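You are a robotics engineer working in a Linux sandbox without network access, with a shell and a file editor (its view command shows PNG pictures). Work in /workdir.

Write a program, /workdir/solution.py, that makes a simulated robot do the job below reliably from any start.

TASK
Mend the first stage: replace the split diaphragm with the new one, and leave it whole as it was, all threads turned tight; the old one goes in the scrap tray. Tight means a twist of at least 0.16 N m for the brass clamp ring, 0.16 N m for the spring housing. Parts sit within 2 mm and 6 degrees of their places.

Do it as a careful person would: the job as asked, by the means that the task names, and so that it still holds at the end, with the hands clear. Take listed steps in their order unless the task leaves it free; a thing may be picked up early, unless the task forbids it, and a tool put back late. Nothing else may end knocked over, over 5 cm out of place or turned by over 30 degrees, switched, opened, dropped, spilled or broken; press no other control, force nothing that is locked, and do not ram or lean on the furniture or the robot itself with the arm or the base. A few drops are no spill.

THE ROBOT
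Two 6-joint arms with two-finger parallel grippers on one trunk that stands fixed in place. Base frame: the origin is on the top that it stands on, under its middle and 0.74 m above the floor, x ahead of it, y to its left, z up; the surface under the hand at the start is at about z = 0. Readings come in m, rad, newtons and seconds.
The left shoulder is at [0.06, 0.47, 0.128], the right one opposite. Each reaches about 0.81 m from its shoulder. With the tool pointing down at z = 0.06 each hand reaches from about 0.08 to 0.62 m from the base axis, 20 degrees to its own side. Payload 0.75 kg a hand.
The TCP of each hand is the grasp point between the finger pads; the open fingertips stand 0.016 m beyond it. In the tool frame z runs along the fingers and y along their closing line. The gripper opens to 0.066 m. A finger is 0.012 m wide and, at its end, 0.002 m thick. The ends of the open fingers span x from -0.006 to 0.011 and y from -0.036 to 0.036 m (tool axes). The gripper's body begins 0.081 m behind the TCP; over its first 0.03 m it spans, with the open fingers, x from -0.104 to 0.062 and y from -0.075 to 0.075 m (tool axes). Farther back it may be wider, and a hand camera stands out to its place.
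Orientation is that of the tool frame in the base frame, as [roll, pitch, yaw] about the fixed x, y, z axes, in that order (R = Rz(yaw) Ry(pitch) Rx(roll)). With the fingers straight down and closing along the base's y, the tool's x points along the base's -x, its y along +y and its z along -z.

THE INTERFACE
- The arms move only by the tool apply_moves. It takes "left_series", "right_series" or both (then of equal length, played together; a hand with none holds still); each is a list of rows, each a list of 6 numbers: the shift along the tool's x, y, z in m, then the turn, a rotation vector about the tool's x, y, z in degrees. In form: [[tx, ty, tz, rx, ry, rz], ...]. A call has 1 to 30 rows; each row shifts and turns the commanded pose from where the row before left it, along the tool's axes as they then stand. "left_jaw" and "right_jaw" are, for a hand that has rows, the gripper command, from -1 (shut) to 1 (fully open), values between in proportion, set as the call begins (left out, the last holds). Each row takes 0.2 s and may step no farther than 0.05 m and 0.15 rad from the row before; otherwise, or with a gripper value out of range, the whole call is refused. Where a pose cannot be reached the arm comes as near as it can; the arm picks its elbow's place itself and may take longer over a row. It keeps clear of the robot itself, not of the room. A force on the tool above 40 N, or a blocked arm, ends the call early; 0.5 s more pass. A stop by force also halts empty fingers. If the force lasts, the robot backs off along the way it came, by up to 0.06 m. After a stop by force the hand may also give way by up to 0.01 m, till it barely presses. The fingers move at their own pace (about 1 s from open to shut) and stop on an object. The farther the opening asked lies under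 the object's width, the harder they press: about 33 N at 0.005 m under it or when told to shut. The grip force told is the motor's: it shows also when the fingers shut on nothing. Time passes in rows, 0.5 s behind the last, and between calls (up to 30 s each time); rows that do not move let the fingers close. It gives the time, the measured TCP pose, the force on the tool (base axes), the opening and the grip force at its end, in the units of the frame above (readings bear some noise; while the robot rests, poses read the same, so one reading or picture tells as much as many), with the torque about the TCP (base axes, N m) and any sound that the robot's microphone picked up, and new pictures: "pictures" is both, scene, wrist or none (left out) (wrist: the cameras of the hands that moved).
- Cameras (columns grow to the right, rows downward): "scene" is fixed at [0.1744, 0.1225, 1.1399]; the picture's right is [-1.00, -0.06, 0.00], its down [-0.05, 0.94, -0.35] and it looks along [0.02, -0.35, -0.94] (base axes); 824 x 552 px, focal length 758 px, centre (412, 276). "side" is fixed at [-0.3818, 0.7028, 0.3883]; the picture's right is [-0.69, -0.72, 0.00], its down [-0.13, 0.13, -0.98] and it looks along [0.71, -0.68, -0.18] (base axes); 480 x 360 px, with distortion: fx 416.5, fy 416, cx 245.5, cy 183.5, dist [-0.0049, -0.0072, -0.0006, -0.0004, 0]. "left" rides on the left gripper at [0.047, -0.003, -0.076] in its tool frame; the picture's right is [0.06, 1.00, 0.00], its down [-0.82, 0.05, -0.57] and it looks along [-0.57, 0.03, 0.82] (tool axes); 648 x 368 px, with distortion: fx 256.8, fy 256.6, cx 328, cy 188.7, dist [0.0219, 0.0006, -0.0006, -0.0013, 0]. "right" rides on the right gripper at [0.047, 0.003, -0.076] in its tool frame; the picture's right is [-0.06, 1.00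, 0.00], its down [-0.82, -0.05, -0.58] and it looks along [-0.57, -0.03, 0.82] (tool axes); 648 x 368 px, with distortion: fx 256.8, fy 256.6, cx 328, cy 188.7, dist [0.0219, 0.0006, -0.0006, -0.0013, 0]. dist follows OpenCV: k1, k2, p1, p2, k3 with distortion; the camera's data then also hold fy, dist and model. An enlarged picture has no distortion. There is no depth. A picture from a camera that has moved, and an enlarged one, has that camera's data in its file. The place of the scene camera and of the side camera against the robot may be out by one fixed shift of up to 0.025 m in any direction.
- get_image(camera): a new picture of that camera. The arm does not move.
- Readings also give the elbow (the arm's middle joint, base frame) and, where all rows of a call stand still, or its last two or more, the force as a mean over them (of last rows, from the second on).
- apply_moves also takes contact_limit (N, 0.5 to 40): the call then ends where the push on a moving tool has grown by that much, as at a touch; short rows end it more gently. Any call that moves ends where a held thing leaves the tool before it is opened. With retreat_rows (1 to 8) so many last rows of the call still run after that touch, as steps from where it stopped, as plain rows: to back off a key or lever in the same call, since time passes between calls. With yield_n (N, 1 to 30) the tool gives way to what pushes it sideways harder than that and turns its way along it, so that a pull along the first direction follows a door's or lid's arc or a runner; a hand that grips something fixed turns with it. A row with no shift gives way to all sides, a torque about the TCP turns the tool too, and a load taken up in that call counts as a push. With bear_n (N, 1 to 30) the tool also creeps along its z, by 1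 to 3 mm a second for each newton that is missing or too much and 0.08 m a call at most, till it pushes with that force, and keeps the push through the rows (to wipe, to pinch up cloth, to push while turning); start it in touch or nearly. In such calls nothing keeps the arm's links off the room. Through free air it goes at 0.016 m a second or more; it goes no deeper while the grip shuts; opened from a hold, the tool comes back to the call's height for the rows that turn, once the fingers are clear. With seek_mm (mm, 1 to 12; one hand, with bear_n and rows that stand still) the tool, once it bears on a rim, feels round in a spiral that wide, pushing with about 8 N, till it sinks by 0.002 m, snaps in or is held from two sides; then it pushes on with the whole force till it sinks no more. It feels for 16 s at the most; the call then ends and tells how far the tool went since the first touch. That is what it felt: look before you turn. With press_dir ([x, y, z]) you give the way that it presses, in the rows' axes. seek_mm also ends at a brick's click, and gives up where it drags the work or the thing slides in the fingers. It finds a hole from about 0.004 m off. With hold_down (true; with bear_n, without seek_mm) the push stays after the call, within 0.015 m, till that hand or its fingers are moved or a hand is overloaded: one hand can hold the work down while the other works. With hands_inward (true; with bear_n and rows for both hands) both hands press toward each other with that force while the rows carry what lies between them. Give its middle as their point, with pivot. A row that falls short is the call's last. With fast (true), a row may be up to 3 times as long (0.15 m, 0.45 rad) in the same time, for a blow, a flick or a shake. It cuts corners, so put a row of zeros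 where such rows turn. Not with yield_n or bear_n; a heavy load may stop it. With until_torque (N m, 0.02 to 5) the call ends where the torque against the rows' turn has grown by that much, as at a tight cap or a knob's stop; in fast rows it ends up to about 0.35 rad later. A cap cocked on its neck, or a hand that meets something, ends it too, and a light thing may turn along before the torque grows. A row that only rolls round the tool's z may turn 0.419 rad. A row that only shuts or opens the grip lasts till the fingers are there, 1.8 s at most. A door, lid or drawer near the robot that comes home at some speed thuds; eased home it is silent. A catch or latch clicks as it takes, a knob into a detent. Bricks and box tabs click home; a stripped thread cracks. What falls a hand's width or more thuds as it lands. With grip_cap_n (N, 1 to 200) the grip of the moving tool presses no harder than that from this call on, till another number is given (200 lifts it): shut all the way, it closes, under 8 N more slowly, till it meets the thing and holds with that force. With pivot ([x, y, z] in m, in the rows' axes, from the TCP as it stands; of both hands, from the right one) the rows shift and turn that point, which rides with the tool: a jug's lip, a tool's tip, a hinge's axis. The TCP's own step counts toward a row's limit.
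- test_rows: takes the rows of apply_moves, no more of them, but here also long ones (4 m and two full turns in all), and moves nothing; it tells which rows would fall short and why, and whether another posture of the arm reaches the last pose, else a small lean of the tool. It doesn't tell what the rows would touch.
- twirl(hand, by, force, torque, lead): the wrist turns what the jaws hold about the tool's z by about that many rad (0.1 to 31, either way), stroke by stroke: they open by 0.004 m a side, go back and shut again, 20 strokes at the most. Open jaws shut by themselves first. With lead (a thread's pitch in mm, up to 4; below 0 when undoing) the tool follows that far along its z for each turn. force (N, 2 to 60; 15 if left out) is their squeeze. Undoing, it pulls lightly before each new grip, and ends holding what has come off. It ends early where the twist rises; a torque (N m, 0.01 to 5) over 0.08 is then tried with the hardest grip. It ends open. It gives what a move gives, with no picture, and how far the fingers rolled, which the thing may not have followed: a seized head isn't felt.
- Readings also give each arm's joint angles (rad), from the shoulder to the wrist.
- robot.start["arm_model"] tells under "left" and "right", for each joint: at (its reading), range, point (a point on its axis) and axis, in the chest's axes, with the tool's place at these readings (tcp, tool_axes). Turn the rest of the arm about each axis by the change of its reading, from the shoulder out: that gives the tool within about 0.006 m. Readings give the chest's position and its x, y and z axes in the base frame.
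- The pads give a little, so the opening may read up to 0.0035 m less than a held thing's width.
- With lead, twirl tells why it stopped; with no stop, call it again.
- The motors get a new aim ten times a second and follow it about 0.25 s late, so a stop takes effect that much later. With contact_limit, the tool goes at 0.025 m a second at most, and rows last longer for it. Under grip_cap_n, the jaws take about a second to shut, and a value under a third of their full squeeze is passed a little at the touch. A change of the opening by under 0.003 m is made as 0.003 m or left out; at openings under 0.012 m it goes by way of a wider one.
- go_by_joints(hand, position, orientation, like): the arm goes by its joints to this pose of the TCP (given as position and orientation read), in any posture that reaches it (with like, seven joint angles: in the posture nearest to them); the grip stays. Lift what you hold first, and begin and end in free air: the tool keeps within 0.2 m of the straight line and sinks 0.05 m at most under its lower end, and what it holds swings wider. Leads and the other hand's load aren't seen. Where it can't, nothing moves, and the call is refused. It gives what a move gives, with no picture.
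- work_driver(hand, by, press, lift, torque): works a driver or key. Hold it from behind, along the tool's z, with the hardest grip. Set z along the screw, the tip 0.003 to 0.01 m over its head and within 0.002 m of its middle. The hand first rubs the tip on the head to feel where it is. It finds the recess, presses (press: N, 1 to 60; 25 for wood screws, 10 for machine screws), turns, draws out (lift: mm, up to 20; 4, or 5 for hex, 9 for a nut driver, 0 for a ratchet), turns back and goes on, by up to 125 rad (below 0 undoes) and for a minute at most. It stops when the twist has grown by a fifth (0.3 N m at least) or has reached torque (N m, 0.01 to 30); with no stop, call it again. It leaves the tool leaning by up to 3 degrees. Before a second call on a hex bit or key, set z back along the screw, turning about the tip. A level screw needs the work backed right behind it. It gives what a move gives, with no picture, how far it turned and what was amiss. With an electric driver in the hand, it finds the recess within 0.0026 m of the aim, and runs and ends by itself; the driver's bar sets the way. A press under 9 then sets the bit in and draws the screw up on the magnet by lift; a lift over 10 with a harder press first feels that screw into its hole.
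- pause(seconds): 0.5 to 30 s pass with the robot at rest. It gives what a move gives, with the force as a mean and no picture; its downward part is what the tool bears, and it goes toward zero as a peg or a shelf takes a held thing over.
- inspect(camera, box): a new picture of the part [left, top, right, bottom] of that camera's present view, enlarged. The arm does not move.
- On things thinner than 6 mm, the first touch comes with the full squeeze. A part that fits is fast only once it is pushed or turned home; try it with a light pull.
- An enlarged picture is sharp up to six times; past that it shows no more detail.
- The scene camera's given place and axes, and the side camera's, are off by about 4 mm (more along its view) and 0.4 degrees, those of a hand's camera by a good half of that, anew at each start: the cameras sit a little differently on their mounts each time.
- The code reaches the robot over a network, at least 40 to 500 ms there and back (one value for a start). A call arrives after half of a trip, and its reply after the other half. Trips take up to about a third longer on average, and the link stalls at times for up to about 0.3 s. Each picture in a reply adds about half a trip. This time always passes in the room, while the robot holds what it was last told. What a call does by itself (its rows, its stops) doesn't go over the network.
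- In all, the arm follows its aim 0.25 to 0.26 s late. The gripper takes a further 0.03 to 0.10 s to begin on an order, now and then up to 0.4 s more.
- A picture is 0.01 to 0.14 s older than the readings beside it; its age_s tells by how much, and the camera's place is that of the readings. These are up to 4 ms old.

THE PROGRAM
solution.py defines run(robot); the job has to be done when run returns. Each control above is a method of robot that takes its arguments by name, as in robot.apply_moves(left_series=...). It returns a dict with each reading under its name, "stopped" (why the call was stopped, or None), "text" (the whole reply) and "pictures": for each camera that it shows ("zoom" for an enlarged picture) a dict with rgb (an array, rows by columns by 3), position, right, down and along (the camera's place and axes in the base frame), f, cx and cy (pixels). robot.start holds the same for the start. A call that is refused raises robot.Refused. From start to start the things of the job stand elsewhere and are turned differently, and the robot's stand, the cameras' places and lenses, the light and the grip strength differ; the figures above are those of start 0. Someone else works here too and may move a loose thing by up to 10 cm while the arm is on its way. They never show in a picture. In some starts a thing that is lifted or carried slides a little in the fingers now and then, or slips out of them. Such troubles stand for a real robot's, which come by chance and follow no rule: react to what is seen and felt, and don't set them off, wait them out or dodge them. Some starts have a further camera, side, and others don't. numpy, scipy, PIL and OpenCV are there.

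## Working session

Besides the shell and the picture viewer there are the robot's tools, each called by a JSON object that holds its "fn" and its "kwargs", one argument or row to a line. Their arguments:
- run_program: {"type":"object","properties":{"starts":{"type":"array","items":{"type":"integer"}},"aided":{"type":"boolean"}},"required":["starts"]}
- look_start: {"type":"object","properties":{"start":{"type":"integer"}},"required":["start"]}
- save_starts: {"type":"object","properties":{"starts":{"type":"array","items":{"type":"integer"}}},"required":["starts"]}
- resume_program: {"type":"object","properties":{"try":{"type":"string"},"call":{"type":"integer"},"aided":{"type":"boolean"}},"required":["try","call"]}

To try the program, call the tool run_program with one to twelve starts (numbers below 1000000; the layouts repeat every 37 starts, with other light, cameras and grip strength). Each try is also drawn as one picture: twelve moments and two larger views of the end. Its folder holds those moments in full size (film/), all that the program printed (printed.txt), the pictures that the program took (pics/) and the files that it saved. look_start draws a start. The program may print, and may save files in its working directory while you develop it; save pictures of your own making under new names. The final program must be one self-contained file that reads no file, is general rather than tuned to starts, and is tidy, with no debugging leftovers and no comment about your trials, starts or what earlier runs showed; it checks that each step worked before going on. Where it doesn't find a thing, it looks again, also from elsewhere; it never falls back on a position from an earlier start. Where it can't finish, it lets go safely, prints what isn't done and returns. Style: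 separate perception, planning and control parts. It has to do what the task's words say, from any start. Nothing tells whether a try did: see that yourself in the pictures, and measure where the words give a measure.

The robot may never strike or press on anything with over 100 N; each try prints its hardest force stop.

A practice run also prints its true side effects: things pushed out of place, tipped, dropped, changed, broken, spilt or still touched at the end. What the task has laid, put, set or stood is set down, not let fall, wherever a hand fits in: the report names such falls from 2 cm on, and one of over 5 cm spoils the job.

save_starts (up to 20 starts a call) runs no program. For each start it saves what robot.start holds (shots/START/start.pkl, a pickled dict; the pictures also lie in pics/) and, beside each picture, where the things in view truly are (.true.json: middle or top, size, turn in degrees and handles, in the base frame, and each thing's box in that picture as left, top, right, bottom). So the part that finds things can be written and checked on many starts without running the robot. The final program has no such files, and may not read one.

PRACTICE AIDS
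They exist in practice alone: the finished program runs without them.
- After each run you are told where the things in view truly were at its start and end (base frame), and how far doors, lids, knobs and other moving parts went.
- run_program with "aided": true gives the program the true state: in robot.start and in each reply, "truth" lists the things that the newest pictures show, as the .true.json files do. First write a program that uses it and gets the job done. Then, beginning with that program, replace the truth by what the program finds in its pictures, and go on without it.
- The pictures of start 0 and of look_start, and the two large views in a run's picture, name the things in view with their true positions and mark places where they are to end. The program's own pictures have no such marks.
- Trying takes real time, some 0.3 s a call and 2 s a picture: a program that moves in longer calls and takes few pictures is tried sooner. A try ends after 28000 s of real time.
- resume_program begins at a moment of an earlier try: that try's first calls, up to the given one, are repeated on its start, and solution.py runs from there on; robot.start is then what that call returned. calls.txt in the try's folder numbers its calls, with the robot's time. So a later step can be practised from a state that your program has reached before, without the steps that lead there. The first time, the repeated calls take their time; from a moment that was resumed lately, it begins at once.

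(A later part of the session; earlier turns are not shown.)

```bash
cd /workdir && ls && wc -l src/*.py && cat src/a_geo.py src/c_plan.py
```

```text
a1.py
a2.py
a3.py
a4.py
dev2.py
devlib.py
drift.py
e1.py
e10.py
e11.py
e2.py
e20.py
e21.py
e22.py
e23.py
e24.py
e25.py
e26.py
e27.py
e28.py
e29.py
e3.py
e30.py
e4.py
e5.py
e6.py
e7.py
e8.py
e9.py
ev.py
fails.sh
fin.py
fitstat.py
hy.py
ins.py
lag.py
last.sh
mk.sh
mont.py
moved.py
o.sh
off.py
pics
plot.py
rs.sh
runs
shapes0.py
shots
solution.py
src
src_v1
src_v2
src_v3
src_v4
start0
sub.py
t1.py
t10.py
t11.py
t12.py
t13.py
t14.py
t15.py
t16.py
t17.py
t18.py
t19.py
t2.py
t20.py
t21.py
t22.py
t23.py
t24.py
t25.py
t26.py
t27.py
t28.py
t3.py
t4.py
t5.py
t6.py
t7.py
t8.py
t9.py
vis.py
  100 src/a_geo.py
  500 src/b_see.py
  209 src/c_plan.py
  312 src/d_ctl.py
  474 src/e_job.py
  101 src/z_dev.py
 1696 total
"""Replace the split diaphragm of a regulator's first stage, using the right arm.

The file has four parts: geometry, perception, planning and control.  The job at
the end strings them together.  Lengths are in metres and angles in radians.
"""
import itertools
from contextlib import suppress
from dataclasses import dataclass, replace
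from functools import partial

import cv2
import numpy as np
from scipy.ndimage import gaussian_filter1d, map_coordinates
from scipy.optimize import least_squares
from scipy.spatial.transform import Rotation

MM = 1e-3
UP = np.array([0.0, 0.0, 1.0])
UPRIGHT = (0.0, 0.0)  # the tool's lean: about the line along which the fingers close, and sideways
LEVEL = (0.0, 0.0)    # a part's tilt: about the base's x and y


class Trouble(Exception):
    """A step could not be done."""


# =============================================================================
# Geometry
# =============================================================================

def turn(vector):
    """Rotation matrix of a rotation vector."""
    return cv2.Rodrigues(np.asarray(vector, float))[0]


def turn_vector(matrix):
    return Rotation.from_matrix(matrix).as_rotvec()


def about_z(angle):
    return turn([0.0, 0.0, angle])


def pointing_down(yaw, lean=UPRIGHT):
    """Tool axes with the fingers down; at yaw 0 the camera is on the robot's side."""
    return about_z(yaw) @ turn([lean[1], 0.0, 0.0]) @ turn([0.0, lean[0], 0.0]) @ np.diag([-1.0, 1.0, -1.0])


def at_height(xy, z):
    return np.array([xy[0], xy[1], z], float)


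def norm(vector):
    return float(np.linalg.norm(vector))


class Chain:
    """Kinematics of the six moving joints of the right arm, in the base frame."""

    MOVING = [0, 1, 3, 4, 5, 6]

    def __init__(self, start):
        model = start["arm_model"]["right"]
        chest = np.array(start["chest position"], float)
        self.home = np.array(model["at"], float)[self.MOVING]
        self.points = np.array(model["point"], float)[self.MOVING] + chest
        axes = np.array(model["axis"], float)[self.MOVING]
        self.axes = axes / np.linalg.norm(axes, axis=1, keepdims=True)
        self.tcp = np.array(model["tcp"], float) + chest
        self.tool = Rotation.from_matrix(np.array(model["tool_axes"], float).T).as_matrix()

    def _walk(self, joints):
        rot, shift, frames = np.eye(3), np.zeros(3), []
        for point, axis, angle in zip(self.points, self.axes, joints - self.home):
            frames.append((rot @ point + shift, rot @ axis))
            step = turn(axis * angle)
            shift = shift + rot @ (point - step @ point)
            rot = rot @ step
        return rot @ self.tcp + shift, rot @ self.tool, frames

    def forward(self, joints):
        return self._walk(joints)[:2]

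    def jacobian(self, joints, point=(0.0, 0.0, 0.0)):
        """Motion of a point that rides with the tool, and the tool's turn, per joint."""
        tcp, axes, frames = self._walk(joints)
        origins, directions = (np.array(column) for column in zip(*frames))
        return np.vstack([np.cross(directions, tcp + axes @ point - origins).T, directions.T])

    def inverse(self, position, axes, seed):
        joints = np.array(seed, float)
        for _ in range(40):
            tcp, now = self.forward(joints)
            error = np.r_[position - tcp, turn_vector(axes @ now.T)]
            if norm(error) < 1e-7:
                return joints
            step = np.linalg.lstsq(self.jacobian(joints), error, rcond=1e-6)[0]
            joints += step * min(1.0, 0.4 / np.abs(step).max())
        raise Trouble("a pose is out of the arm's reach")



# =============================================================================
# Planning
# =============================================================================

@dataclass(frozen=True)
class Part:
    """A part of the first stage.  Heights are those of its underside over the table."""
    name: str
    shape: Shape
    radius: float
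    height: float
    seat: float          # where it sits when all is put together
    entry: float         # where, coming down, it begins to go into or over what is below
    below: float         # the top of what is below it
    width: float         # between the fingers
    hold: float          # fingertips over its underside
    thread: float = 0.0  # how far it goes down on its thread
    squeeze: float = 200.0  # N, at the most

    @property
    def tips(self):
        """Where its axis passes the fingertips, in the tool frame: on the roll axis if it is to be turned."""
        return np.array([0.9 * MM if self.thread else 3.9 * MM, 0.0, FINGERTIP])

    @property
    def full_turn(self):
        """The angle between loose and tight."""
        return self.thread / LEAD

    def outline(self, place, margin=5 * MM):
        return np.vstack([place + ring_points(self.radius + margin, z, 12)[0] for z in (0, self.height)])


def part_in_mm(name, shape, *lengths):
    return Part(name, shape, *(length * MM for length in lengths))


LEAD = 1.5 * MM / (2 * np.pi)  # of both threads, per radian
OLD_DIAPHRAGM = part_in_mm("split diaphragm", DIAPHRAGM_SHAPE, 13, 13, 85, 90, 90, 8, 7.7)
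NEW_DIAPHRAGM = replace(OLD_DIAPHRAGM, name="new diaphragm")
THRUST_RING = part_in_mm("thrust ring", THRUST_RING_SHAPE, 12.5, 8, 88, 90, 98, 25, 4.4)
CLAMP_RING = part_in_mm("clamp ring", CLAMP_RING_SHAPE, 19, 18, 82, 94, 98, 38, 3.0, 4.5)
PAD = part_in_mm("spring pad", PAD_SHAPE, 8.5, 18, 94, 100, 100, 10, 10.5)
SPRING = part_in_mm("spring with its guide", SPRING_SHAPE, 10, 36, 102, 112, 112, 18, 4.0)
HOUSING = part_in_mm("spring housing", HOUSING_SHAPE, 24, 71.3, 72.4, 100, 138, 48, 14.0, 6.0)
# On its side the housing is reckoned from its neck, and held so lightly that it swings upright.
LYING_HOUSING = replace(HOUSING, shape=LYING_SHAPE, radius=62 * MM, height=40 * MM, width=31 * MM, hold=-6 * MM,
                        thread=0.0, squeeze=3.5)
UPPER_PARTS = [THRUST_RING, CLAMP_RING, PAD, SPRING, HOUSING]
PARKING_ORDER = [SPRING, THRUST_RING, PAD, CLAMP_RING, HOUSING]

# The hand as boxes, each from a height over the fingertips up: height, tool x from, to, half y.
HAND = np.array([(0, -12, 16, 40), (20, -16, 22, 55), (45, -25, 30, 70),
                 (65, -30, 70, 78), (93, -107, 70, 78)]) * MM
FITTINGS = 70 * MM, 75 * MM                   # how far out and up those on the body reach
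BEYOND = 0.14                                 # from the holder to the tall things that stand behind it
LEANS = (0.0, 0.25, -0.25, 0.45, -0.45, 0.7, -0.7)
LOOKOUT = np.array([0.27, -0.10, 0.26])       # the left end of the line from which the hand looks down on the table
LOOKOUT_RANGE = (0.14, -0.62), (0.38, 0.06)   # what it can aim at from there


@dataclass
class Obstacle:
    place: np.ndarray
    radius: float
    height: float


def hand_clearance(place, yaw, tip_height, obstacles):
    """The least level distance between the hand over this place and the obstacles."""
    least, axes = 1.0, pointing_down(yaw)
    for obstacle in obstacles:
        x, y, _ = axes.T @ at_height(obstacle.place[:2] - place[:2], 0.0)
        for start, back, front, half in HAND:
            if tip_height + start < obstacle.height + 2 * MM:
                least = min(least, np.hypot(max(back - x, x - front, 0), max(abs(y) - half, 0)) - obstacle.radius)
    return least


def hand_points(width):
    """Points all over the hand's underside, from between its fingertips, when these are round something."""
    tips = [(x, side * (width / 2 + y), 0.0) for x in (-6 * MM, 6 * MM) for y in (0.0, 12 * MM) for side in (-1, 1)]
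    return np.array(tips + [(x, y, 6 * MM - start) for start, back, front, half in HAND[1:]
                            for x in np.linspace(back, front, 14) for y in np.linspace(-half, half, 14)])


def lookouts(near):
    """Poses of the tool (place, lean) for looking round a place, each with the point that it looks at.

    They take in ever farther parts of the table, and then all of them once more from aside.
    """
    aims = np.unique(np.clip(near[:2] + lattice(2.0, 1.0)[:, :2] * [0.11, 0.17], *LOOKOUT_RANGE), axis=0)
    for aside, (x, y) in itertools.product((0.0, 0.12), sorted(aims, key=lambda aim: norm(aim - near[:2]))):
        place = np.minimum(LOOKOUT, [1.0, y, 1.0])
        place[1] += np.copysign(aside, np.mean(LOOKOUT_RANGE, axis=0)[1] - y)
        yield place, ((LOOKOUT[0] + 0.03 - x) / 0.3, 0.0), np.array([x, y, 0.0])


def within(points, frame, half):
    """Which points lie over a level rectangle; frame is its (x, y, yaw)."""
    local = (points[..., :2] - frame[:2]) @ about_z(frame[2])[:2, :2]
    return np.all(np.abs(local) < half, axis=-1)


class Bench:
    """What is known of the things on the table, and where that leaves room."""

    def __init__(self, shoulder):
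        self.shoulder = shoulder[:2]
        self.holder = self.tray = None               # (x, y, yaw)
        self.off_centre = np.zeros(2)                # the body's axis from the middle of the holder's plate
        self.stack = [OLD_DIAPHRAGM] + UPPER_PARTS   # what is on the body, from the bottom up
        self.undone = 0.0                            # how far the uppermost part is turned from tight
        self.places = {}                             # where the other parts were last
        self.spots = {}                              # where they are to stand when off the body

    @property
    def axis(self):
        return self.holder[:2] + self.off_centre

    @property
    def top(self):
        return max([OLD_DIAPHRAGM.below] + [self.height_of(part) + part.height for part in self.stack])

    def height_of(self, part):
        """Of the underside of a part on the body."""
        return part.seat + (np.clip(LEAD * self.undone, 0.0, part.thread) if part is self.stack[-1] else 0.0)

    def holder_outline(self):
        corners = np.array([[1, 1, 0], [1, -1, 0], [-1, 1, 0], [-1, -1, 0]]) * np.r_[PLATE_HALF + 4 * MM, 0]
        return in_base(self.holder, np.vstack([corners + PLATE_TOP * UP, ring_points(0.02, self.top, 8)[0]]))

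    def ground(self, points, obstacles=(), margin=0.0):
        """The height of what is under each of these points, or within a margin of that."""
        heights = np.zeros(len(points))
        heights[within(points, self.tray, TRAY_HALF + margin)] = TRAY_RIM
        heights[within(points, self.tray, TRAY_HALF - 6 * MM - margin)] = TRAY_FLOOR
        heights[within(points, self.holder, PLATE_HALF + margin)] = PLATE_TOP
        heights[points[:, 0] > self.holder[0] + BEYOND - margin] = 0.2
        for thing in obstacles:
            near = np.linalg.norm(points[:, :2] - thing.place[:2], axis=1) < thing.radius + margin
            heights[near] = np.maximum(heights[near], thing.height)
        return heights

    def standing_places(self, part, middle, reach):
        """A fine grid of the places round a point at which a lost part could stand."""
        points = at_height(middle, 0.0) + lattice(reach, 2 * MM)
        points[:, 2] = self.ground(points, self.obstacles(part), part.radius / 2)
        return points[np.isin(points[:, 2], (0.0, TRAY_FLOOR, PLATE_TOP))]

    def obstacles(self, but):
        """What stands up from the table: the first stage, the robot itself and all loose parts but one."""
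        return ([Obstacle(self.holder, 26 * MM, self.top), Obstacle(self.shoulder, 0.105, 0.12),
                 Obstacle(np.zeros(2), 0.09, 0.4)]
                + [Obstacle(place, part.radius, place[2] + part.height)
                   for part, place in self.places.items() if part is not but])

    def usual_yaw(self, place):
        """The hand's turn at a place.

        The fingers close across the arm, the way in which it moves most exactly, except
        where the hand's body would then reach out to what stands beyond the holder.
        """
        if place[0] > self.holder[0] - 0.035 and abs(place[1] - self.holder[1]) > 0.1:
            return np.copysign(np.pi / 2, place[1] - self.holder[1])
        away = place[:2] - self.shoulder
        return float(np.arctan2(away[1], away[0]))

    def holds_for(self, part, form, place, tilt):
        """The ways (yaw, lean) in which the hand has room to take a part in the form that it has, the best first.

        The fingers have to close square to the part's axis.  If that lies, the hand had
        best lean toward its top, so that coming upright helps to raise the part.
        """
        usual = self.usual_yaw(place)
        if form is part:
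            holds = [(yaw, (lean, 0.0)) for yaw in usual + np.linspace(-2.4, 2.4, 17) for lean in LEANS]
        else:
            yaws = np.arctan2(-tilt[0], tilt[1]) + np.pi * np.array([-1, 0, 1])
            holds = [(yaw, lean) for yaw in yaws[abs(yaws) < np.pi] for lean in itertools.product(LEANS, LEANS)]
        to_top = turn([tilt[0], tilt[1], 0.0])[:2, 2]
        holds.sort(key=lambda hold: 20 * norm(pointing_down(*hold)[:2, 2] + 0.25 * to_top) + abs(hold[0] - usual))
        hand, fittings = hand_points(form.width), [Obstacle(self.holder, *FITTINGS)]
        for margin, obstacles in ((3 * MM, self.obstacles(part) + fittings), (-4 * MM, self.obstacles(part))):
            for hold in holds:
                points = place + form.hold * UP + hand @ pointing_down(*hold).T
                if np.all(points[:, 2] > self.ground(points, obstacles, margin) - 1.5 * MM):
                    yield hold

    def parking_spots(self, part):
        """Spots where a part can stand and be taken again, nearest to the holder first.

        The other parts' spots have to stay within the hand's reach too.
        """
        taken = {other: spot for other, spot in self.spots.items() if other is not part}
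        obstacles = (self.obstacles(part) + [Obstacle(spot, other.radius, other.height) for other, spot in taken.items()]
                     + [Obstacle(self.holder, *FITTINGS), Obstacle(self.holder, norm(PLATE_HALF), PLATE_TOP),
                        Obstacle(self.tray, 66 * MM, TRAY_RIM)])
        grid = [np.array([x, y, 0.0]) for x in np.arange(0.12, 0.33, 0.01) for y in np.arange(-0.28, 0.06, 0.01)]
        grid.sort(key=lambda place: norm(place[:2] - self.holder[:2]))
        for margin, spot in itertools.product((10 * MM, 3 * MM), grid):
            itself = [Obstacle(spot, part.radius, part.height)]
            if (all(norm(spot[:2] - thing.place[:2]) > part.radius + thing.radius + margin for thing in obstacles)
                    and hand_clearance(spot, self.usual_yaw(spot), part.hold - 3 * MM, obstacles) > margin
                    and all(hand_clearance(place, self.usual_yaw(place), other.hold - 3 * MM, itself) > margin
                            for other, place in taken.items())):
                yield spot
```

```bash
cd /workdir && cat src/d_ctl.py
```

```text
# =============================================================================
# Control
# =============================================================================

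ROLL_LIMIT = 2.88
EXACT = (0.35 * MM, 0.35 * MM, 1.0 * MM)


def row_between(pose, goal):
    """The row of apply_moves that leads from one pose (place, axes) to another."""
    shift, twist = pose[1].T @ (goal[0] - pose[0]), turn_vector(pose[1].T @ goal[1])
    return [float(v) for v in np.r_[shift, np.degrees(twist)]]


class Arm:
    """Moves the true tool to wanted poses, in spite of the joints' offsets and friction.

    A joint follows its command only once that lies a certain play ahead of it, so each
    command is the wanted reading plus the joint's sag plus its play on the side to which
    it has to go.  The sag is learnt anew from every move through free air.
    """

    PLAY = np.array([2.5, 15.0, 8.5, 2.5, 5.5, 4.0]) * 1e-3
    LATTICE = np.array(list(itertools.product(np.linspace(-1, 1, 17), repeat=3)))

    def __init__(self, robot):
        self.robot = robot
        self.chain = Chain(robot.start)
        self.rig = Rig(self.chain, robot.start)
        self._note(robot.start)
        self.command = self.joints.copy()
        self.sag = np.zeros(6)
        self.side = np.zeros(6)
        self.lean = UPRIGHT
        self.drag = 5.0     # the upward force that friction alone gives on the way down
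        self.gripped = 0.0  # the opening at which the fingers took hold of something

    # ---- readings ----

    def _call(self, control, **arguments):
        try:
            return getattr(self.robot, control)(**arguments)
        except self.robot.Refused as refusal:
            raise Trouble(f"the robot refused a call: {refusal}") from refusal

    def _note(self, reading):
        self.reading = reading
        angles = np.array(reading["right_joint angles"], float)[Chain.MOVING]
        tcp, axes = read_pose(reading)
        halfway = turn(turn_vector(self.chain.forward(angles)[1] @ axes.T) / 2) @ axes
        self.joints = self.chain.inverse(tcp, halfway, angles)

    @property
    def opening(self):
        return self.reading["right_gripper_width"]

    @property
    def push(self):
        """The upward force on the tool, with the joints' friction in it."""
        return self.reading["right_contact_force"][2]

    @property
    def twist(self):
        """The torque with which the tool turns clockwise, with the wrist's friction in it."""
        return self.reading["right_torque"][2]

    @property
    def roll_angle(self):
        return self.joints[5]

    @property
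    def axes(self):
        return self.rig.tool(self.joints)[1]

    def where(self, point=(0.0, 0.0, 0.0)):
        """The place of a point that rides with the tool."""
        tcp, axes = self.rig.tool(self.joints)
        return tcp + axes @ point

    @property
    def tilt(self):
        """The tool's turn out of the upright, about the base's x and y."""
        return turn_vector(self.axes @ pointing_down(self.yaw).T)[:2]

    def in_tool(self, place):
        return self.axes.T @ (place - self.where())

    @property
    def yaw(self):
        closing, rough = self.axes[:, 1], self.joints[0] - self.joints[5]
        return rough + (np.arctan2(-closing[0], closing[1]) - rough + np.pi) % (2 * np.pi) - np.pi

    # ---- pictures ----

    def look(self, points=None):
        """A picture of the hand camera; given points, enlarged so that it just shows them."""
        if points is None:
            picture = self._call("get_image", camera="right")["pictures"]["right"]
        else:
            picture = self._call("inspect", camera="right", box=self._box(points))["pictures"]["zoom"]
        view = View(picture, self.rig, self.joints, self.opening + (3 * MM if self.gripped else 0.0))
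        self.joints = view.joints
        return view

    def _box(self, points):
        whole = self.rig.whole_view
        whole.joints = self.joints
        whole.place()
        size = np.array(whole.rgb.shape[1::-1], float)
        pixels = np.clip(whole.project(points), 0, size)
        low, high = pixels.min(axis=0), pixels.max(axis=0)
        half = size / 2 * np.clip(((high - low + 16) / size).max(), 1 / 6, 0.98)
        middle = np.clip((low + high) / 2, half, size - half)
        return [float(v) for v in np.r_[middle - half, middle + half]]

    # ---- commands ----

    def _apply(self, rows, command, **options):
        """One call of the robot, whose rows lead to this command; returns why it was stopped, or None."""
        self._note(self._call("apply_moves", right_series=rows, **options))
        stopped = self.reading["stopped"] or ("out of reach" if "out of reach" in self.reading["text"] else None)
        self.command = self.joints.copy() if stopped else command
        if stopped:
            self._note(self._call("apply_moves", right_series=[[0.0] * 6]))
        if self.opening < self.gripped - 4 * MM:
            self.gripped = 0.0
            raise Trouble("it slipped out of the fingers")
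        return stopped

    def _rows(self, last, command):
        """The rows that lead from one joint command to another, each with the command that it reaches."""
        if norm(command[:5] - last[:5]) < 1e-9:
            return [([0.0] * 5 + [float(np.degrees(command[5] - last[5]))], command)]
        row = row_between(self.chain.forward(last), self.chain.forward(command))
        if norm(row[:3]) < 0.048 and norm(row[3:]) < 8.0:
            return [(row, command)]
        return self._rows(last, (last + command) / 2) + self._rows((last + command) / 2, command)

    def _send(self, commands, opening=None, **options):
        """Play joint commands as rows."""
        if opening is not None:
            options["right_jaw"] = float(np.clip(2 * opening / FULL_OPENING - 1, -1, 1))
            self.gripped = 0.0
        rows, reached = zip(*sum(map(self._rows, [self.command] + commands, commands), []))
        for first in range(0, len(rows), 30):
            stopped = self._apply(list(rows[first:first + 30]), reached[first:first + 30][-1], **options)
            if stopped:
                raise Trouble(f"the arm stopped: {stopped}")

    def _learn(self, before, pushed):
        """After a free move: a joint that was pushed along trails by just its play."""
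        lag = self.command - self.joints - self.sag
        moved = pushed & ((self.joints - before) * self.side > 0.0015)
        self.sag += lag - np.where(moved, self.side * self.PLAY, np.clip(lag, -self.PLAY, self.PLAY))
        self.drag += np.clip(self.push - self.drag, -0.1, 1.0)

    def _follow(self, path, free=True, rest=1, **options):
        """Take the joints through these readings."""
        commands, command, held, pushed = [], self.command.copy(), self.joints.copy(), np.zeros(6, bool)
        before = held
        for wanted in path:
            step = wanted - held
            goes = np.abs(step) > np.where(np.sign(step) == self.side, 1e-6, 0.1 * self.PLAY)
            before = np.where(goes & (np.sign(step) != self.side), held, before)
            self.side = np.where(goes, np.sign(step), self.side)
            held = np.where(goes, wanted, held)
            command = np.where(goes, wanted + self.sag + self.side * self.PLAY, command)
            commands.append(command)
            pushed |= goes
        self._send(commands + [command] * rest, **options)
        if free:
            self._learn(before, pushed)

    def travel(self, places, yaw=None, lean=None, point=(0.0, 0.0, 0.0), pace=0.04, **options):
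        """Take a point of the tool along straight lines through the places."""
        yaw = self.yaw if yaw is None else yaw
        self.lean = self.lean if lean is None else lean
        path, joints = [], self.joints
        if abs(yaw - self.yaw) > 0.5:
            goal = np.clip(joints[5] + self.yaw - yaw, -ROLL_LIMIT, ROLL_LIMIT)
            count = int(abs(goal - joints[5]) / 0.38) + 1
            path = [np.r_[joints[:5], roll] for roll in np.linspace(joints[5], goal, count + 1)[1:]]
            joints = path[-1]
        place, axes = self.rig.tool(joints)
        place, last_axes = place + axes @ point, pointing_down(yaw, self.lean)
        for goal in np.atleast_2d(places):
            twist = turn_vector(last_axes @ axes.T)
            count = int(max(norm(goal - place) / pace, norm(twist) / 0.09)) + 1
            shares = np.cumsum([0.5] + [1.0] * (count - 1) + [0.5]) / count if count > 1 else [1.0]
            for share in shares:
                between = turn(share * twist) @ axes
                joints = self.rig.joints_for(place + share * (goal - place) - between @ point, between, joints)
                path.append(joints)
            place, axes = goal, last_axes
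        self._follow(path, **options)

    def step(self, place, point, leeway=EXACT, free=True, **options):
        """A short, exact move: the plain shift that, by the joints' play, ends nearest.

        The leeway tells, along each of the tool's axes, how large a miss is all right.
        """
        scale = np.zeros((5, 6))
        scale[:3, :3], scale[3:, 3:5] = self.axes.T / np.array(leeway)[:, None], np.eye(2) / 0.025
        effect = scale @ self.chain.jacobian(self.joints + self.rig.offsets, point)
        glide = np.linalg.inv(self.chain.jacobian(self.command))[:, :3]
        lag = np.clip(self.command - self.joints - self.sag, -self.PLAY, self.PLAY)
        shift = straight = place - self.where(point)
        wanted = scale @ np.r_[straight, turn_vector(pointing_down(self.yaw, self.lean) @ self.axes.T)]
        reversal = (0.25 * self.PLAY * np.linalg.norm(effect, axis=0)) ** 2
        for size in (8 * MM, 2.5 * MM, 0.6 * MM):
            shifts = shift + size * self.LATTICE
            ahead = lag + shifts @ glide.T
            moves = ahead - np.clip(ahead, -self.PLAY, self.PLAY)
            costs = (np.sum((moves @ effect.T - wanted) ** 2, axis=1) + (moves * self.side < 0) @ reversal
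                     + np.sum((shifts - straight) ** 2, axis=1) / (10 * MM) ** 2)
            shift, move = shifts[costs.argmin()], moves[costs.argmin()]
        before = self.joints
        self.side = np.where(move != 0, np.sign(move), self.side)
        self.shift(shift, **options)
        if free:
            self._learn(before, move != 0)

    def shift(self, shift, **options):
        """Shift the command as it is, without turning it."""
        position, axes = self.chain.forward(self.command)
        count = int(norm(shift) / (3 * MM)) + 1
        commands = [self.chain.inverse(position + shift * (k + 1) / count, axes, self.command) for k in range(count)]
        self._send(commands + commands[-1:], **options)

    def is_at(self, place, point, leeway):
        return bool(np.all(np.abs(self.in_tool(place) - point) < leeway))

    def approach(self, place, point, leeway=EXACT, **options):
        """Come down on a place in ever shorter steps; tells whether it got within the leeway."""
        for height in (10 * MM, 5 * MM, 2 * MM):
            if self.where(point)[2] - place[2] > height + 2 * MM:
                self.step(place + height * UP, point, **options)
        for _ in range(4):
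            if self.is_at(place, point, leeway):
                return True
            self.step(place, point, leeway, **options)
        return self.is_at(place, point, leeway)

    def press(self, place, point, leeway=EXACT, firmly=False):
        """Go down along the upright through a place until the tool bears on something.

        Returns False if it has passed the place's height without that.
        """
        stalls, stride = 0, 2 * MM
        for _ in range(50):
            before = self.where(point)[2]
            if before < place[2]:
                return False
            self.step(at_height(place, before - stride), point, leeway, free=False)
            sunk, push = (before - self.where(point)[2]) / stride, self.push - self.drag
            stalls = stalls + 1 if sunk < 0.25 and push > -3 else 0
            if push > (14 if firmly else 9 if sunk > 0.6 else 3.5) or stalls == 3:
                return True
        raise Trouble("the hand does not come down")

    def ease_over(self, place, point):
        """Bring a point of the tool over a place, easing off what it bears on."""
        for _ in range(4):
            goal = at_height(place, self.where(point)[2] + 0.6 * MM)
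            if self.is_at(goal, point, np.array([0.5, 0.5, 1.0]) * MM):
                return
            self.step(goal, point, free=False)

    def lift(self, height, pace=0.015, **options):
        """Straight up, with the tool turned as it is."""
        tcp, axes = self.rig.tool(self.joints)
        count = int(abs(height) / pace) + 1
        path = [self.rig.joints_for(tcp + height * (k + 1) / count * UP, axes, self.joints) for k in range(count)]
        self._follow(path, **options)

    def roll(self, angle, rise=0.0, pace=0.38, **options):
        """Turn the tool about its own axis, and let it rise meanwhile; tells whether it was stopped."""
        count = int(abs(angle) / pace) + 1
        row = [0.0, 0.0, float(-rise / count), 0.0, 0.0, float(np.degrees(angle / count))]
        position, axes = self.chain.forward(self.command)
        command = self.chain.inverse(position - rise * axes[:, 2], axes, self.command)
        command[5] += angle
        return bool(self._apply([row] * count, command, **options))

    def relax(self, rows=1, **options):
        """Put the command amid each joint's play, so that the tool presses on nothing."""
        self._send([self.joints + self.sag] * rows, **options)

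    def can_reach(self, tips, yaw, lean=UPRIGHT, margin=0.0):
        """Ask the robot whether the fingertips can come down on a place, also if it is a margin nearer the trunk."""
        poses, joints, axes = [self.chain.forward(self.command)], self.joints, pointing_down(yaw, lean)
        try:
            for nearer, height in ((margin, 0.18), (margin, 0.12), (margin, 0.06), (margin, 0.0), (0.0, 0.0)):
                joints = self.rig.joints_for(tips - FINGERTIP * axes[:, 2] + [-nearer, 0.0, height], axes, joints)
                poses.append(self.chain.forward(joints))
            rows = [row_between(first, second) for first, second in zip(poses, poses[1:])]
            return "fall short" not in self._call("test_rows", right_series=rows)["text"]
        except Trouble:
            return False

    def set_jaws(self, opening, **options):
        self._send([self.command], opening=opening, **options)

    def shut(self, width):
        """Close the fingers on something of about this width."""
        for _ in range(2):
            if self.reading["right_grasp_force"] < 10:
                self.set_jaws(0.0)
        if abs(self.opening - width) > 3 * MM:
            raise Trouble("the fingers did not close on it as they should")
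        self.gripped = self.opening
```

```bash
cd /workdir && cat src/e_job.py
```

```text
# =============================================================================
# The job
# =============================================================================

TRIES = 6                 # for each step
SURE = 0.45               # share of a part's edges that have to be seen
TWIST = 0.35              # N m beyond the wrist's friction: the thread is then at its stop
WRIST_STIFFNESS = 10.0    # N m / rad
TCP = np.zeros(3)
LOOSELY = (2 * MM, 2 * MM, 1 * MM)


class Job:
    def __init__(self, robot):
        self.arm = Arm(robot)
        self.bench = Bench(self.arm.chain.points[0])
        self.held = self.point = None   # the part in the hand, and its underside's middle in the tool frame

    # ---- looking for things ----

    def look_round(self, near, reach=None):
        """Pictures of the table round a place, each with the point that it is aimed at."""
        for place, lean, aim in lookouts(near):
            self.go_over(place, TCP, 0.0, lean=lean)
            yield self.arm.look(aim + lattice(reach, reach) * [0.6, 1.0, 1.0] if reach else None), aim

    def survey(self):
        """Find the holder and the tray, learn the arm's errors on the way and choose where to park the parts."""
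        arm, bench, rig = self.arm, self.bench, self.arm.rig
        rig.errors = np.zeros(13)
        for view, aim in self.look_round(np.r_[bench.shoulder + [0.19, 0.14], 0.0]):
            bench.holder = spot_plate(view, aim, 0.2)
            if bench.holder is not None:
                break
        else:
            raise Trouble("the first stage is not to be seen")
        bench.holder, _ = calibrate(rig, bench.holder, [view], spans=(0.08, 0.05, 0.03, 0.015))
        views = [arm.look(bench.holder_outline())]
        bench.holder, share = calibrate(rig, bench.holder, views)
        for yaw, back, height in ((-1.7, 0.10, 0.2), (1.7, 0.04, 0.2), (0.0, 0.025, 0.175)):
            if share < 0.35:
                raise Trouble("the pictures of the holder do not agree")
            arm.travel(at_height(bench.holder, height) - back * about_z(yaw)[:, 0], yaw, UPRIGHT)
            views.append(arm.look(bench.holder_outline()))
            bench.holder, share = calibrate(rig, bench.holder, views, spans=(0.06, 0.03, 0.015, 0.008))
        arm.travel([at_height(bench.holder[:2] + [-0.03, 0.05], 0.185), [0.21, bench.holder[1] + 0.2, 0.17]],
                   0.0, (0.3, 0.0))
        fingers = arm.look(arm.where() + np.array([[10, -40, 16], [-4, 40, 16]]) * MM @ arm.axes.T)
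        bench.holder, share = calibrate(rig, bench.holder, views, fingers, spans=(0.03, 0.015, 0.008))
        if share < 0.7:
            raise Trouble("the pictures of the holder do not agree")
        self.find_tray()
        for order in (PARKING_ORDER, PARKING_ORDER[::-1]):
            bench.spots = {OLD_DIAPHRAGM: bench.spots[OLD_DIAPHRAGM]}
            if all(self.choose_spot(part) for part in order):
                return
        raise Trouble("there is no room to put the parts down")

    def find_tray(self):
        bench = self.bench
        for view, aim in self.look_round(bench.holder + [0.0, 0.2, 0.0] if bench.tray is None else bench.tray):
            tray = spot_tray(view, aim, 0.15)
            if tray is not None:
                bench.tray = tray
                bench.spots[OLD_DIAPHRAGM] = at_height(tray, TRAY_FLOOR) - [0.01, 0.0, 0.0]
                return
        raise Trouble("the scrap tray is not to be seen")

    def check_holder(self):
        """Make sure of the holder's place from over it; if it has gone, find it before starting anew."""
        bench = self.bench
        holder, count = follow_holder(self.arm.look(bench.holder_outline()), bench.holder)
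        if count >= 25:
            bench.holder = holder
            return
        for view, aim in self.look_round(bench.holder):
            holder = spot_plate(view, aim, 0.15)
            if holder is not None:
                bench.holder = follow_holder(view, holder)[0]
                break
        raise Trouble("the holder was not where it had been")

    def search(self, part):
        """How a loose part seems to be, as (form, place, tilt), beginning with where it was last."""
        arm, bench = self.arm, self.bench
        last = bench.places.get(part)
        if last is not None:
            yield part, last, LEVEL
        for view, aim in self.look_round(bench.holder - [0.0, 0.17, 0.0] if last is None else last, 0.13):
            for guesses in spot_lying_housing(view, aim, 0.15) if part is HOUSING else []:
                close = arm.look(LYING_HOUSING.outline(guesses[0][0]))
                found = fit_best(close, LYING_SHAPE, guesses, reach=10 * MM, doubt=0.9 * MM, sway=0.05)
                if found.share > 0.8 * SURE:
                    yield LYING_HOUSING, found.place, found.tilt
            if part is NEW_DIAPHRAGM:
                places = [spot_blue_disc(view, at_height(aim, z), 0.15) for z in (BOARD_TOP, 0.0)]
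            else:
                places = spot_standing(view, part.shape, bench.standing_places(part, aim, 0.13))
            for place in places:
                found = place is not None and self.sight(part, place)
                if found:
                    yield part, found.place, LEVEL

    def choose_spot(self, part):
        """Settle where a part is to be put down; tells whether there is such a spot."""
        bench = self.bench
        for spot in bench.parking_spots(part):
            if self.arm.can_reach(spot + part.hold * UP, bench.usual_yaw(spot), margin=8 * MM):
                bench.spots[part] = spot
                return True
        return False

    def spot_for(self, part):
        if part not in self.bench.spots:
            self.find_tray()
        if part not in self.bench.spots and not self.choose_spot(part):
            raise Trouble("there is no room to put it down")
        return self.bench.spots[part]

    # ---- measuring from close by ----

    def sight(self, part, place, **doubts):
        """The part as it is seen near a place, or None."""
        found = fit_shape(self.arm.look(part.outline(place)), part.shape, place, **doubts)
        return found if found.share > SURE else None

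    def sight_on_body(self, part, **doubts):
        bench = self.bench
        self.check_holder()
        others = [(BODY_SHAPE, at_height(bench.axis, 0.0))]
        others += [(other.shape, at_height(bench.axis, other.seat)) for other in bench.stack[:-1]]
        place = at_height(bench.axis, bench.height_of(part))
        return (self.sight(part, place, others=others, **doubts)
                or self.sight(part, place + 5 * MM * UP, others=others, doubt=2.5 * MM, sway=0.15))

    def sight_in_hand(self):
        """See how the part hangs in the fingers; returns the hand's lean that would set it upright."""
        arm, part = self.arm, self.held
        place, closing = arm.where(self.point), arm.axes[:2, 1]
        guesses = [(place + higher * UP, arm.tilt + slant * closing)
                   for higher in (1.5 * MM, -6 * MM) for slant in (0.0, -0.14, 0.14)]
        found = fit_best(arm.look(part.outline(place)), part.shape, guesses, doubt=2.5 * MM, sway=0.06)
        if found.share < SURE:
            self.put_away()
            raise Trouble("it was not to be made out between the fingers")
        self.point = arm.in_tool(found.place)
        slant = (found.tilt - arm.tilt) @ closing
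        return (-slant, 0.0) if abs(slant) > 0.035 else UPRIGHT

    def locate(self, part):
        """Bring the open hand over a part, wherever that is, and return its form and its exact place."""
        arm, bench = self.arm, self.bench
        if part in bench.stack:
            self.hover(part, at_height(bench.axis, bench.top - part.height + 3 * MM), bench.usual_yaw(bench.axis))
            found = self.sight_on_body(part)
            if found:
                height = bench.height_of(part)
                return part, found.place if found.place[2] > height + 1.5 * MM else at_height(found.place, height)
            bench.stack.remove(part)
            bench.places[part] = at_height(bench.axis, 0.0)
        for form, place, tilt in self.search(part):
            holds = bench.holds_for(part, form, place, tilt)
            hold = next((hold for hold in holds if arm.can_reach(place + form.hold * UP, *hold)), None)
            if hold:
                self.hover(form, place, *hold)
                found = self.sight(form, place, reach=8 * MM, tilt=tilt, sway=0.01 if form is part else 0.06)
                if found:
                    bench.places[part] = found.place
                    return form, found.place
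        raise Trouble("it is nowhere to be found within reach")

    # ---- handling ----

    def go_over(self, place, point, yaw, **options):
        """Carry a point of the tool high over everything, then down to the place."""
        arm = self.arm
        high = (self.bench.top if self.held else HOUSING_TOP) + 20 * MM + max(FINGERTIP - point[2], 0.0)
        now = arm.where(point)
        if norm(now[:2] - place[:2]) < 0.03 and abs(yaw - arm.yaw) < 0.3:
            return arm.travel(place, yaw, point=point, **options)
        if now[2] < high - 5 * MM:
            arm.travel(at_height(now, high), point=point, rest=0)
        arm.travel([at_height(place, max(high, place[2])), place], yaw, point=point, **options)

    def hover(self, part, place, yaw, lean=UPRIGHT):
        """Open fingers just over a part."""
        self.go_over(place + (part.height + 12 * MM) * UP, part.tips, yaw, lean=lean,
                     opening=FULL_OPENING, grip_cap_n=part.squeeze)

    def grip(self, part, place, again=False):
        """Close the fingers on a part; again tells that they are round it already."""
        arm, goal = self.arm, place + part.hold * UP
        fixed = part in self.bench.stack and not again
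        leeway = np.array([0.7 * MM if part.thread else 1.2 * MM, 0.7 * MM if fixed else 1.2 * MM,
                           max(1.5 * MM if again else 1.0 * MM, part.hold / 6)])
        for attempt in range(3):
            if attempt or not again:
                arm.travel(goal + 8 * MM * UP, point=part.tips, pace=0.02, opening=part.width + 14 * MM)
            if arm.approach(goal, part.tips, leeway):
                break
        else:
            raise Trouble("the hand does not come to rest where it should")
        point = arm.in_tool(place) * [1.0, 0.0, 1.0]
        if part.thread:
            arm.relax(opening=0.0)
        arm.shut(part.width)
        self.held, self.point = part, point

    def let_go(self):
        """Leave the part where it is, and the open fingers over it."""
        arm, part = self.arm, self.held
        arm.relax()
        arm.set_jaws(part.width + 14 * MM)
        self.held = None
        arm.lift(part.height - part.hold + 12 * MM)
        arm.set_jaws(FULL_OPENING)

    def pick(self, part):
        arm, bench = self.arm, self.bench
        form, place = self.locate(part)
        self.grip(form, place)
        self.held, on_body = part, part in bench.stack
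        if on_body and part.thread:
            self.unscrew()
        if on_body:
            bench.stack.remove(part)
            bench.undone = 0.0
        bench.places.pop(part, None)
        start = arm.where(self.point)
        arm.lift(12 * MM, pace=0.004)
        if on_body:
            arm.travel(at_height(start, part.below + 15 * MM), point=self.point, pace=0.015)
        elif form is part and arm.lean == UPRIGHT:
            bench.spots.setdefault(part, place)
        else:
            if form is not part:
                arm.lift(part.height - 22 * MM, pace=0.005)
                arm.set_jaws(0.0, grip_cap_n=part.squeeze)
                arm.shut(form.width)
            self.put_away()
            raise Trouble("it first had to be stood where the upright hand can take it")

    def set_down(self, place):
        arm, bench, part = self.arm, self.bench, self.held
        self.go_over(place + 25 * MM * UP, self.point, bench.usual_yaw(place), lean=UPRIGHT)
        arm.travel(place + 5 * MM * UP, lean=self.sight_in_hand(), point=self.point, pace=0.01)
        touches = arm.press(arm.where(self.point) - 12 * MM * UP, self.point, LOOSELY)
        if not touches or arm.where(self.point)[2] > place[2] + 3 * MM:
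            bench.spots.pop(part, None)
            raise Trouble("it does not come to stand where it was to")
        bench.places[part] = arm.where(self.point)
        self.let_go()
        if not self.sight(part, bench.places[part]):
            raise Trouble("it has not stayed where it was put")

    def park(self):
        self.set_down(self.spot_for(self.held))

    # ---- the threads ----

    def turn_part(self, angle, **options):
        """Turn the held part along its thread; tells whether the twist has stopped it."""
        before = self.arm.roll_angle
        stopped = self.arm.roll(angle, -LEAD * angle, **options)
        self.bench.undone -= self.arm.roll_angle - before
        return stopped

    def regrip(self, roll_angle):
        """Let go of the threaded part, turn the wrist back and take the part anew."""
        arm, part = self.arm, self.held
        place = at_height(arm.where(self.point), self.bench.height_of(part))
        arm.relax(opening=part.width + 12 * MM)
        self.held = None
        arm.roll(roll_angle - arm.roll_angle)
        if norm(arm.tilt) > 0.018:
            arm.travel([place + (part.hold + over) * UP for over in (7 * MM, 4 * MM)], lean=UPRIGHT, point=part.tips)
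        found = self.sight(part, place, reach=3 * MM) or self.sight(part, place, doubt=2 * MM)
        if not found:
            raise Trouble("it is not to be seen on its thread")
        self.grip(part, found.place, again=True)

    def comes_off(self):
        """Try the held part with a light pull."""
        arm = self.arm
        before = arm.where(self.point)[2]
        arm.lift(3 * MM, free=False, rest=2)
        if arm.where(self.point)[2] - before > 2.4 * MM:
            return True
        arm.lift(before - arm.where(self.point)[2], free=False)
        return False

    def unscrew(self):
        self.turn_part(-0.3, pace=0.06)
        for _ in range(9):
            self.turn_part(-ROLL_LIMIT - self.arm.roll_angle, until_torque=0.3)
            if self.bench.undone > self.held.full_turn + 0.3 and self.comes_off():
                return
            self.regrip(ROLL_LIMIT)
        raise Trouble("it does not come off its thread")

    def screw(self):
        """Run the part down its thread under a light push, more slowly near the end, and tighten it."""
        arm, bench = self.arm, self.bench
        bench.undone, idle = self.held.full_turn, []
        for _ in range(24):
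            if arm.roll_angle > ROLL_LIMIT - 0.1:
                self.regrip(-ROLL_LIMIT)
                arm.lift(-1 * MM, free=False, rest=0)
            pace = 0.2 if bench.undone > 8.0 else 0.1
            stopped = self.turn_part(min(ROLL_LIMIT - arm.roll_angle, 29 * pace), pace=pace, until_torque=0.15)
            friction = np.median(idle) if idle else 0.1
            if (stopped or arm.twist > friction + 0.12) and self.tighten(friction):
                if bench.undone > 3.0:
                    raise Trouble("it sticks on its thread")
                bench.undone = 0.0
                return
            if bench.undone < -10.0:
                break
            idle += [] if stopped else [arm.twist]
        bench.undone = self.held.full_turn
        raise Trouble("it does not get tight")

    def tighten(self, friction):
        """Turn on in small steps up to the thread's stop; returns False if the twist does not keep up."""
        arm, twist = self.arm, 0.0
        for count in range(30):
            if arm.roll_angle > ROLL_LIMIT:
                self.regrip(0.0)
            self.turn_part((TWIST + 0.2 - np.clip(twist, 0.0, TWIST)) / WRIST_STIFFNESS)
            twist = arm.twist - friction
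            if twist > TWIST or (count > 4 and twist < 0.05):
                break
        return twist > TWIST

    # ---- putting a part in ----

    def lower_in(self):
        """Lower the held part into its place.  If it catches, aim anew, then press firmly, then try a little aside."""
        arm, bench, part = self.arm, self.bench, self.held
        for inward in (0.3 * MM, 1.0 * MM, -0.6 * MM):
            self.go_over(at_height(bench.axis, part.below + 20 * MM), self.point, bench.usual_yaw(bench.axis), lean=UPRIGHT)
            self.check_holder()
            lean = self.sight_in_hand()
            if part.thread and (lean != UPRIGHT or abs(self.point[0] - part.tips[0]) > 2 * MM):
                self.park()
                raise Trouble("it had slid in the fingers")
            aim = bench.axis + inward * arm.axes[:2, 0]
            if lean != UPRIGHT or part.below > part.entry + 10 * MM:
                arm.travel([at_height(aim, part.below + 15 * MM), at_height(aim, part.entry + 15 * MM)],
                           lean=lean, point=self.point, pace=0.02)
            arm.approach(at_height(aim, part.entry + 3 * MM), self.point, np.array([0.45, 0.45, 2.5]) * MM)
            for firmly in (False, False, True):
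                arm.press(at_height(aim, part.seat - 3 * MM), self.point, firmly=firmly)
                if arm.where(self.point)[2] < part.seat + part.thread + 1.5 * MM:
                    return
                arm.ease_over(aim, self.point)
            arm.lift(part.below + 5 * MM - arm.where(self.point)[2], pace=0.006)
        raise Trouble("it does not go down to its seat")

    def seated(self, part):
        """How far a part that sits level on its seat is off the body's axis."""
        found = self.sight_on_body(part, doubt=1.5 * MM, sway=0.05)
        if not found or abs(found.place[2] - part.seat) > 1.6 * MM or norm(found.tilt) > 0.07:
            raise Trouble("it does not sit as it should")
        return found.place[:2] - self.bench.axis

    # ---- the steps ----

    def take_off(self, part):
        if not self.held:
            self.pick(part)
        self.park()

    def scrap(self, part):
        bench = self.bench
        if not self.held:
            self.pick(part)
        self.find_tray()
        self.park()
        self.find_tray()
        if not within(bench.places[part], bench.tray, TRAY_HALF - part.radius):
            raise Trouble("it is not in the tray")

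    def put_on(self, part):
        bench = self.bench
        if not self.held:
            self.pick(part)
        self.lower_in()
        bench.stack.append(part)
        self.screw() if part.thread else self.arm.ease_over(bench.axis, self.point)
        self.let_go()
        offset = self.seated(part)
        for _ in range(0 if part.thread else 2):
            if norm(offset) > 1.1 * MM:
                self.grip(part, at_height(bench.axis + offset, part.seat))
                self.arm.ease_over(bench.axis, self.point)
                self.let_go()
                offset = self.seated(part)
        if norm(offset) > 1.9 * MM:
            raise Trouble("it sits off the middle")

    def steps(self):
        """What is to be done, in its order: (words, action)."""
        return ([("find the first stage and the scrap tray", self.survey)]
                + [(f"take off the {part.name}", partial(self.take_off, part)) for part in UPPER_PARTS[::-1]]
                + [("put the split diaphragm in the scrap tray", partial(self.scrap, OLD_DIAPHRAGM))]
                + [(f"fit the {part.name}", partial(self.put_on, part)) for part in [NEW_DIAPHRAGM] + UPPER_PARTS])

    # ---- when something goes wrong ----

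    def attempt(self, words, action):
        """Do one step, trying anew from wherever a trouble has left things; tells whether it worked."""
        for _ in range(TRIES):
            try:
                action()
                return True
            except Trouble as trouble:
                print(f"Trying to {words}: {trouble}.")
                with suppress(Trouble):
                    self.recover()
        return False

    def recover(self):
        """Free the hand and raise it.  It keeps hold of a part that it carries."""
        arm, bench, part = self.arm, self.bench, self.held
        loose = part and part not in bench.stack
        if loose and not arm.gripped and arm.opening > 3 * MM:
            with suppress(Trouble):
                self.put_away()
        if loose and arm.opening < 3 * MM:
            if norm(arm.where()[:2] - bench.axis) < 20 * MM:
                bench.stack.append(part)
                bench.undone = part.full_turn
            else:
                bench.places[part] = at_height(arm.where(self.point), 0.0)
            self.held = None
        if self.held in bench.stack or not self.held:
            self.held = None
            arm.relax(opening=arm.opening + 14 * MM)
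        self.rise()

    def rise(self):
        arm = self.arm
        arm.relax()
        arm.lift(max(self.bench.top + 0.05 - arm.where()[2], 0.01))

    def put_away(self):
        """Feel the way down to a free spot with a part that may hang anyhow, and leave it there."""
        arm, bench, part = self.arm, self.bench, self.held
        self.rise()
        spot, longest = self.spot_for(part), part.tips + part.height * UP
        arm.travel([at_height(spot, bench.top + 20 * MM), spot + 10 * MM * UP], bench.usual_yaw(spot), UPRIGHT, longest)
        arm.press(spot + 2 * MM * UP, part.tips, LOOSELY)
        bench.places[part] = spot
        self.let_go()

    def withdraw(self):
        """End with the hand empty and clear of everything."""
        with suppress(Trouble):
            if self.held:
                self.put_away()
            self.rise()
            self.arm.lift(0.06)


def run(robot):
    job = Job(robot)
    steps = job.steps()
    while steps and job.attempt(*steps[0]):
        steps.pop(0)
    job.withdraw()
    print("Not done: " + "; ".join(words for words, _ in steps) + "." if steps else "The first stage is mended.")
```

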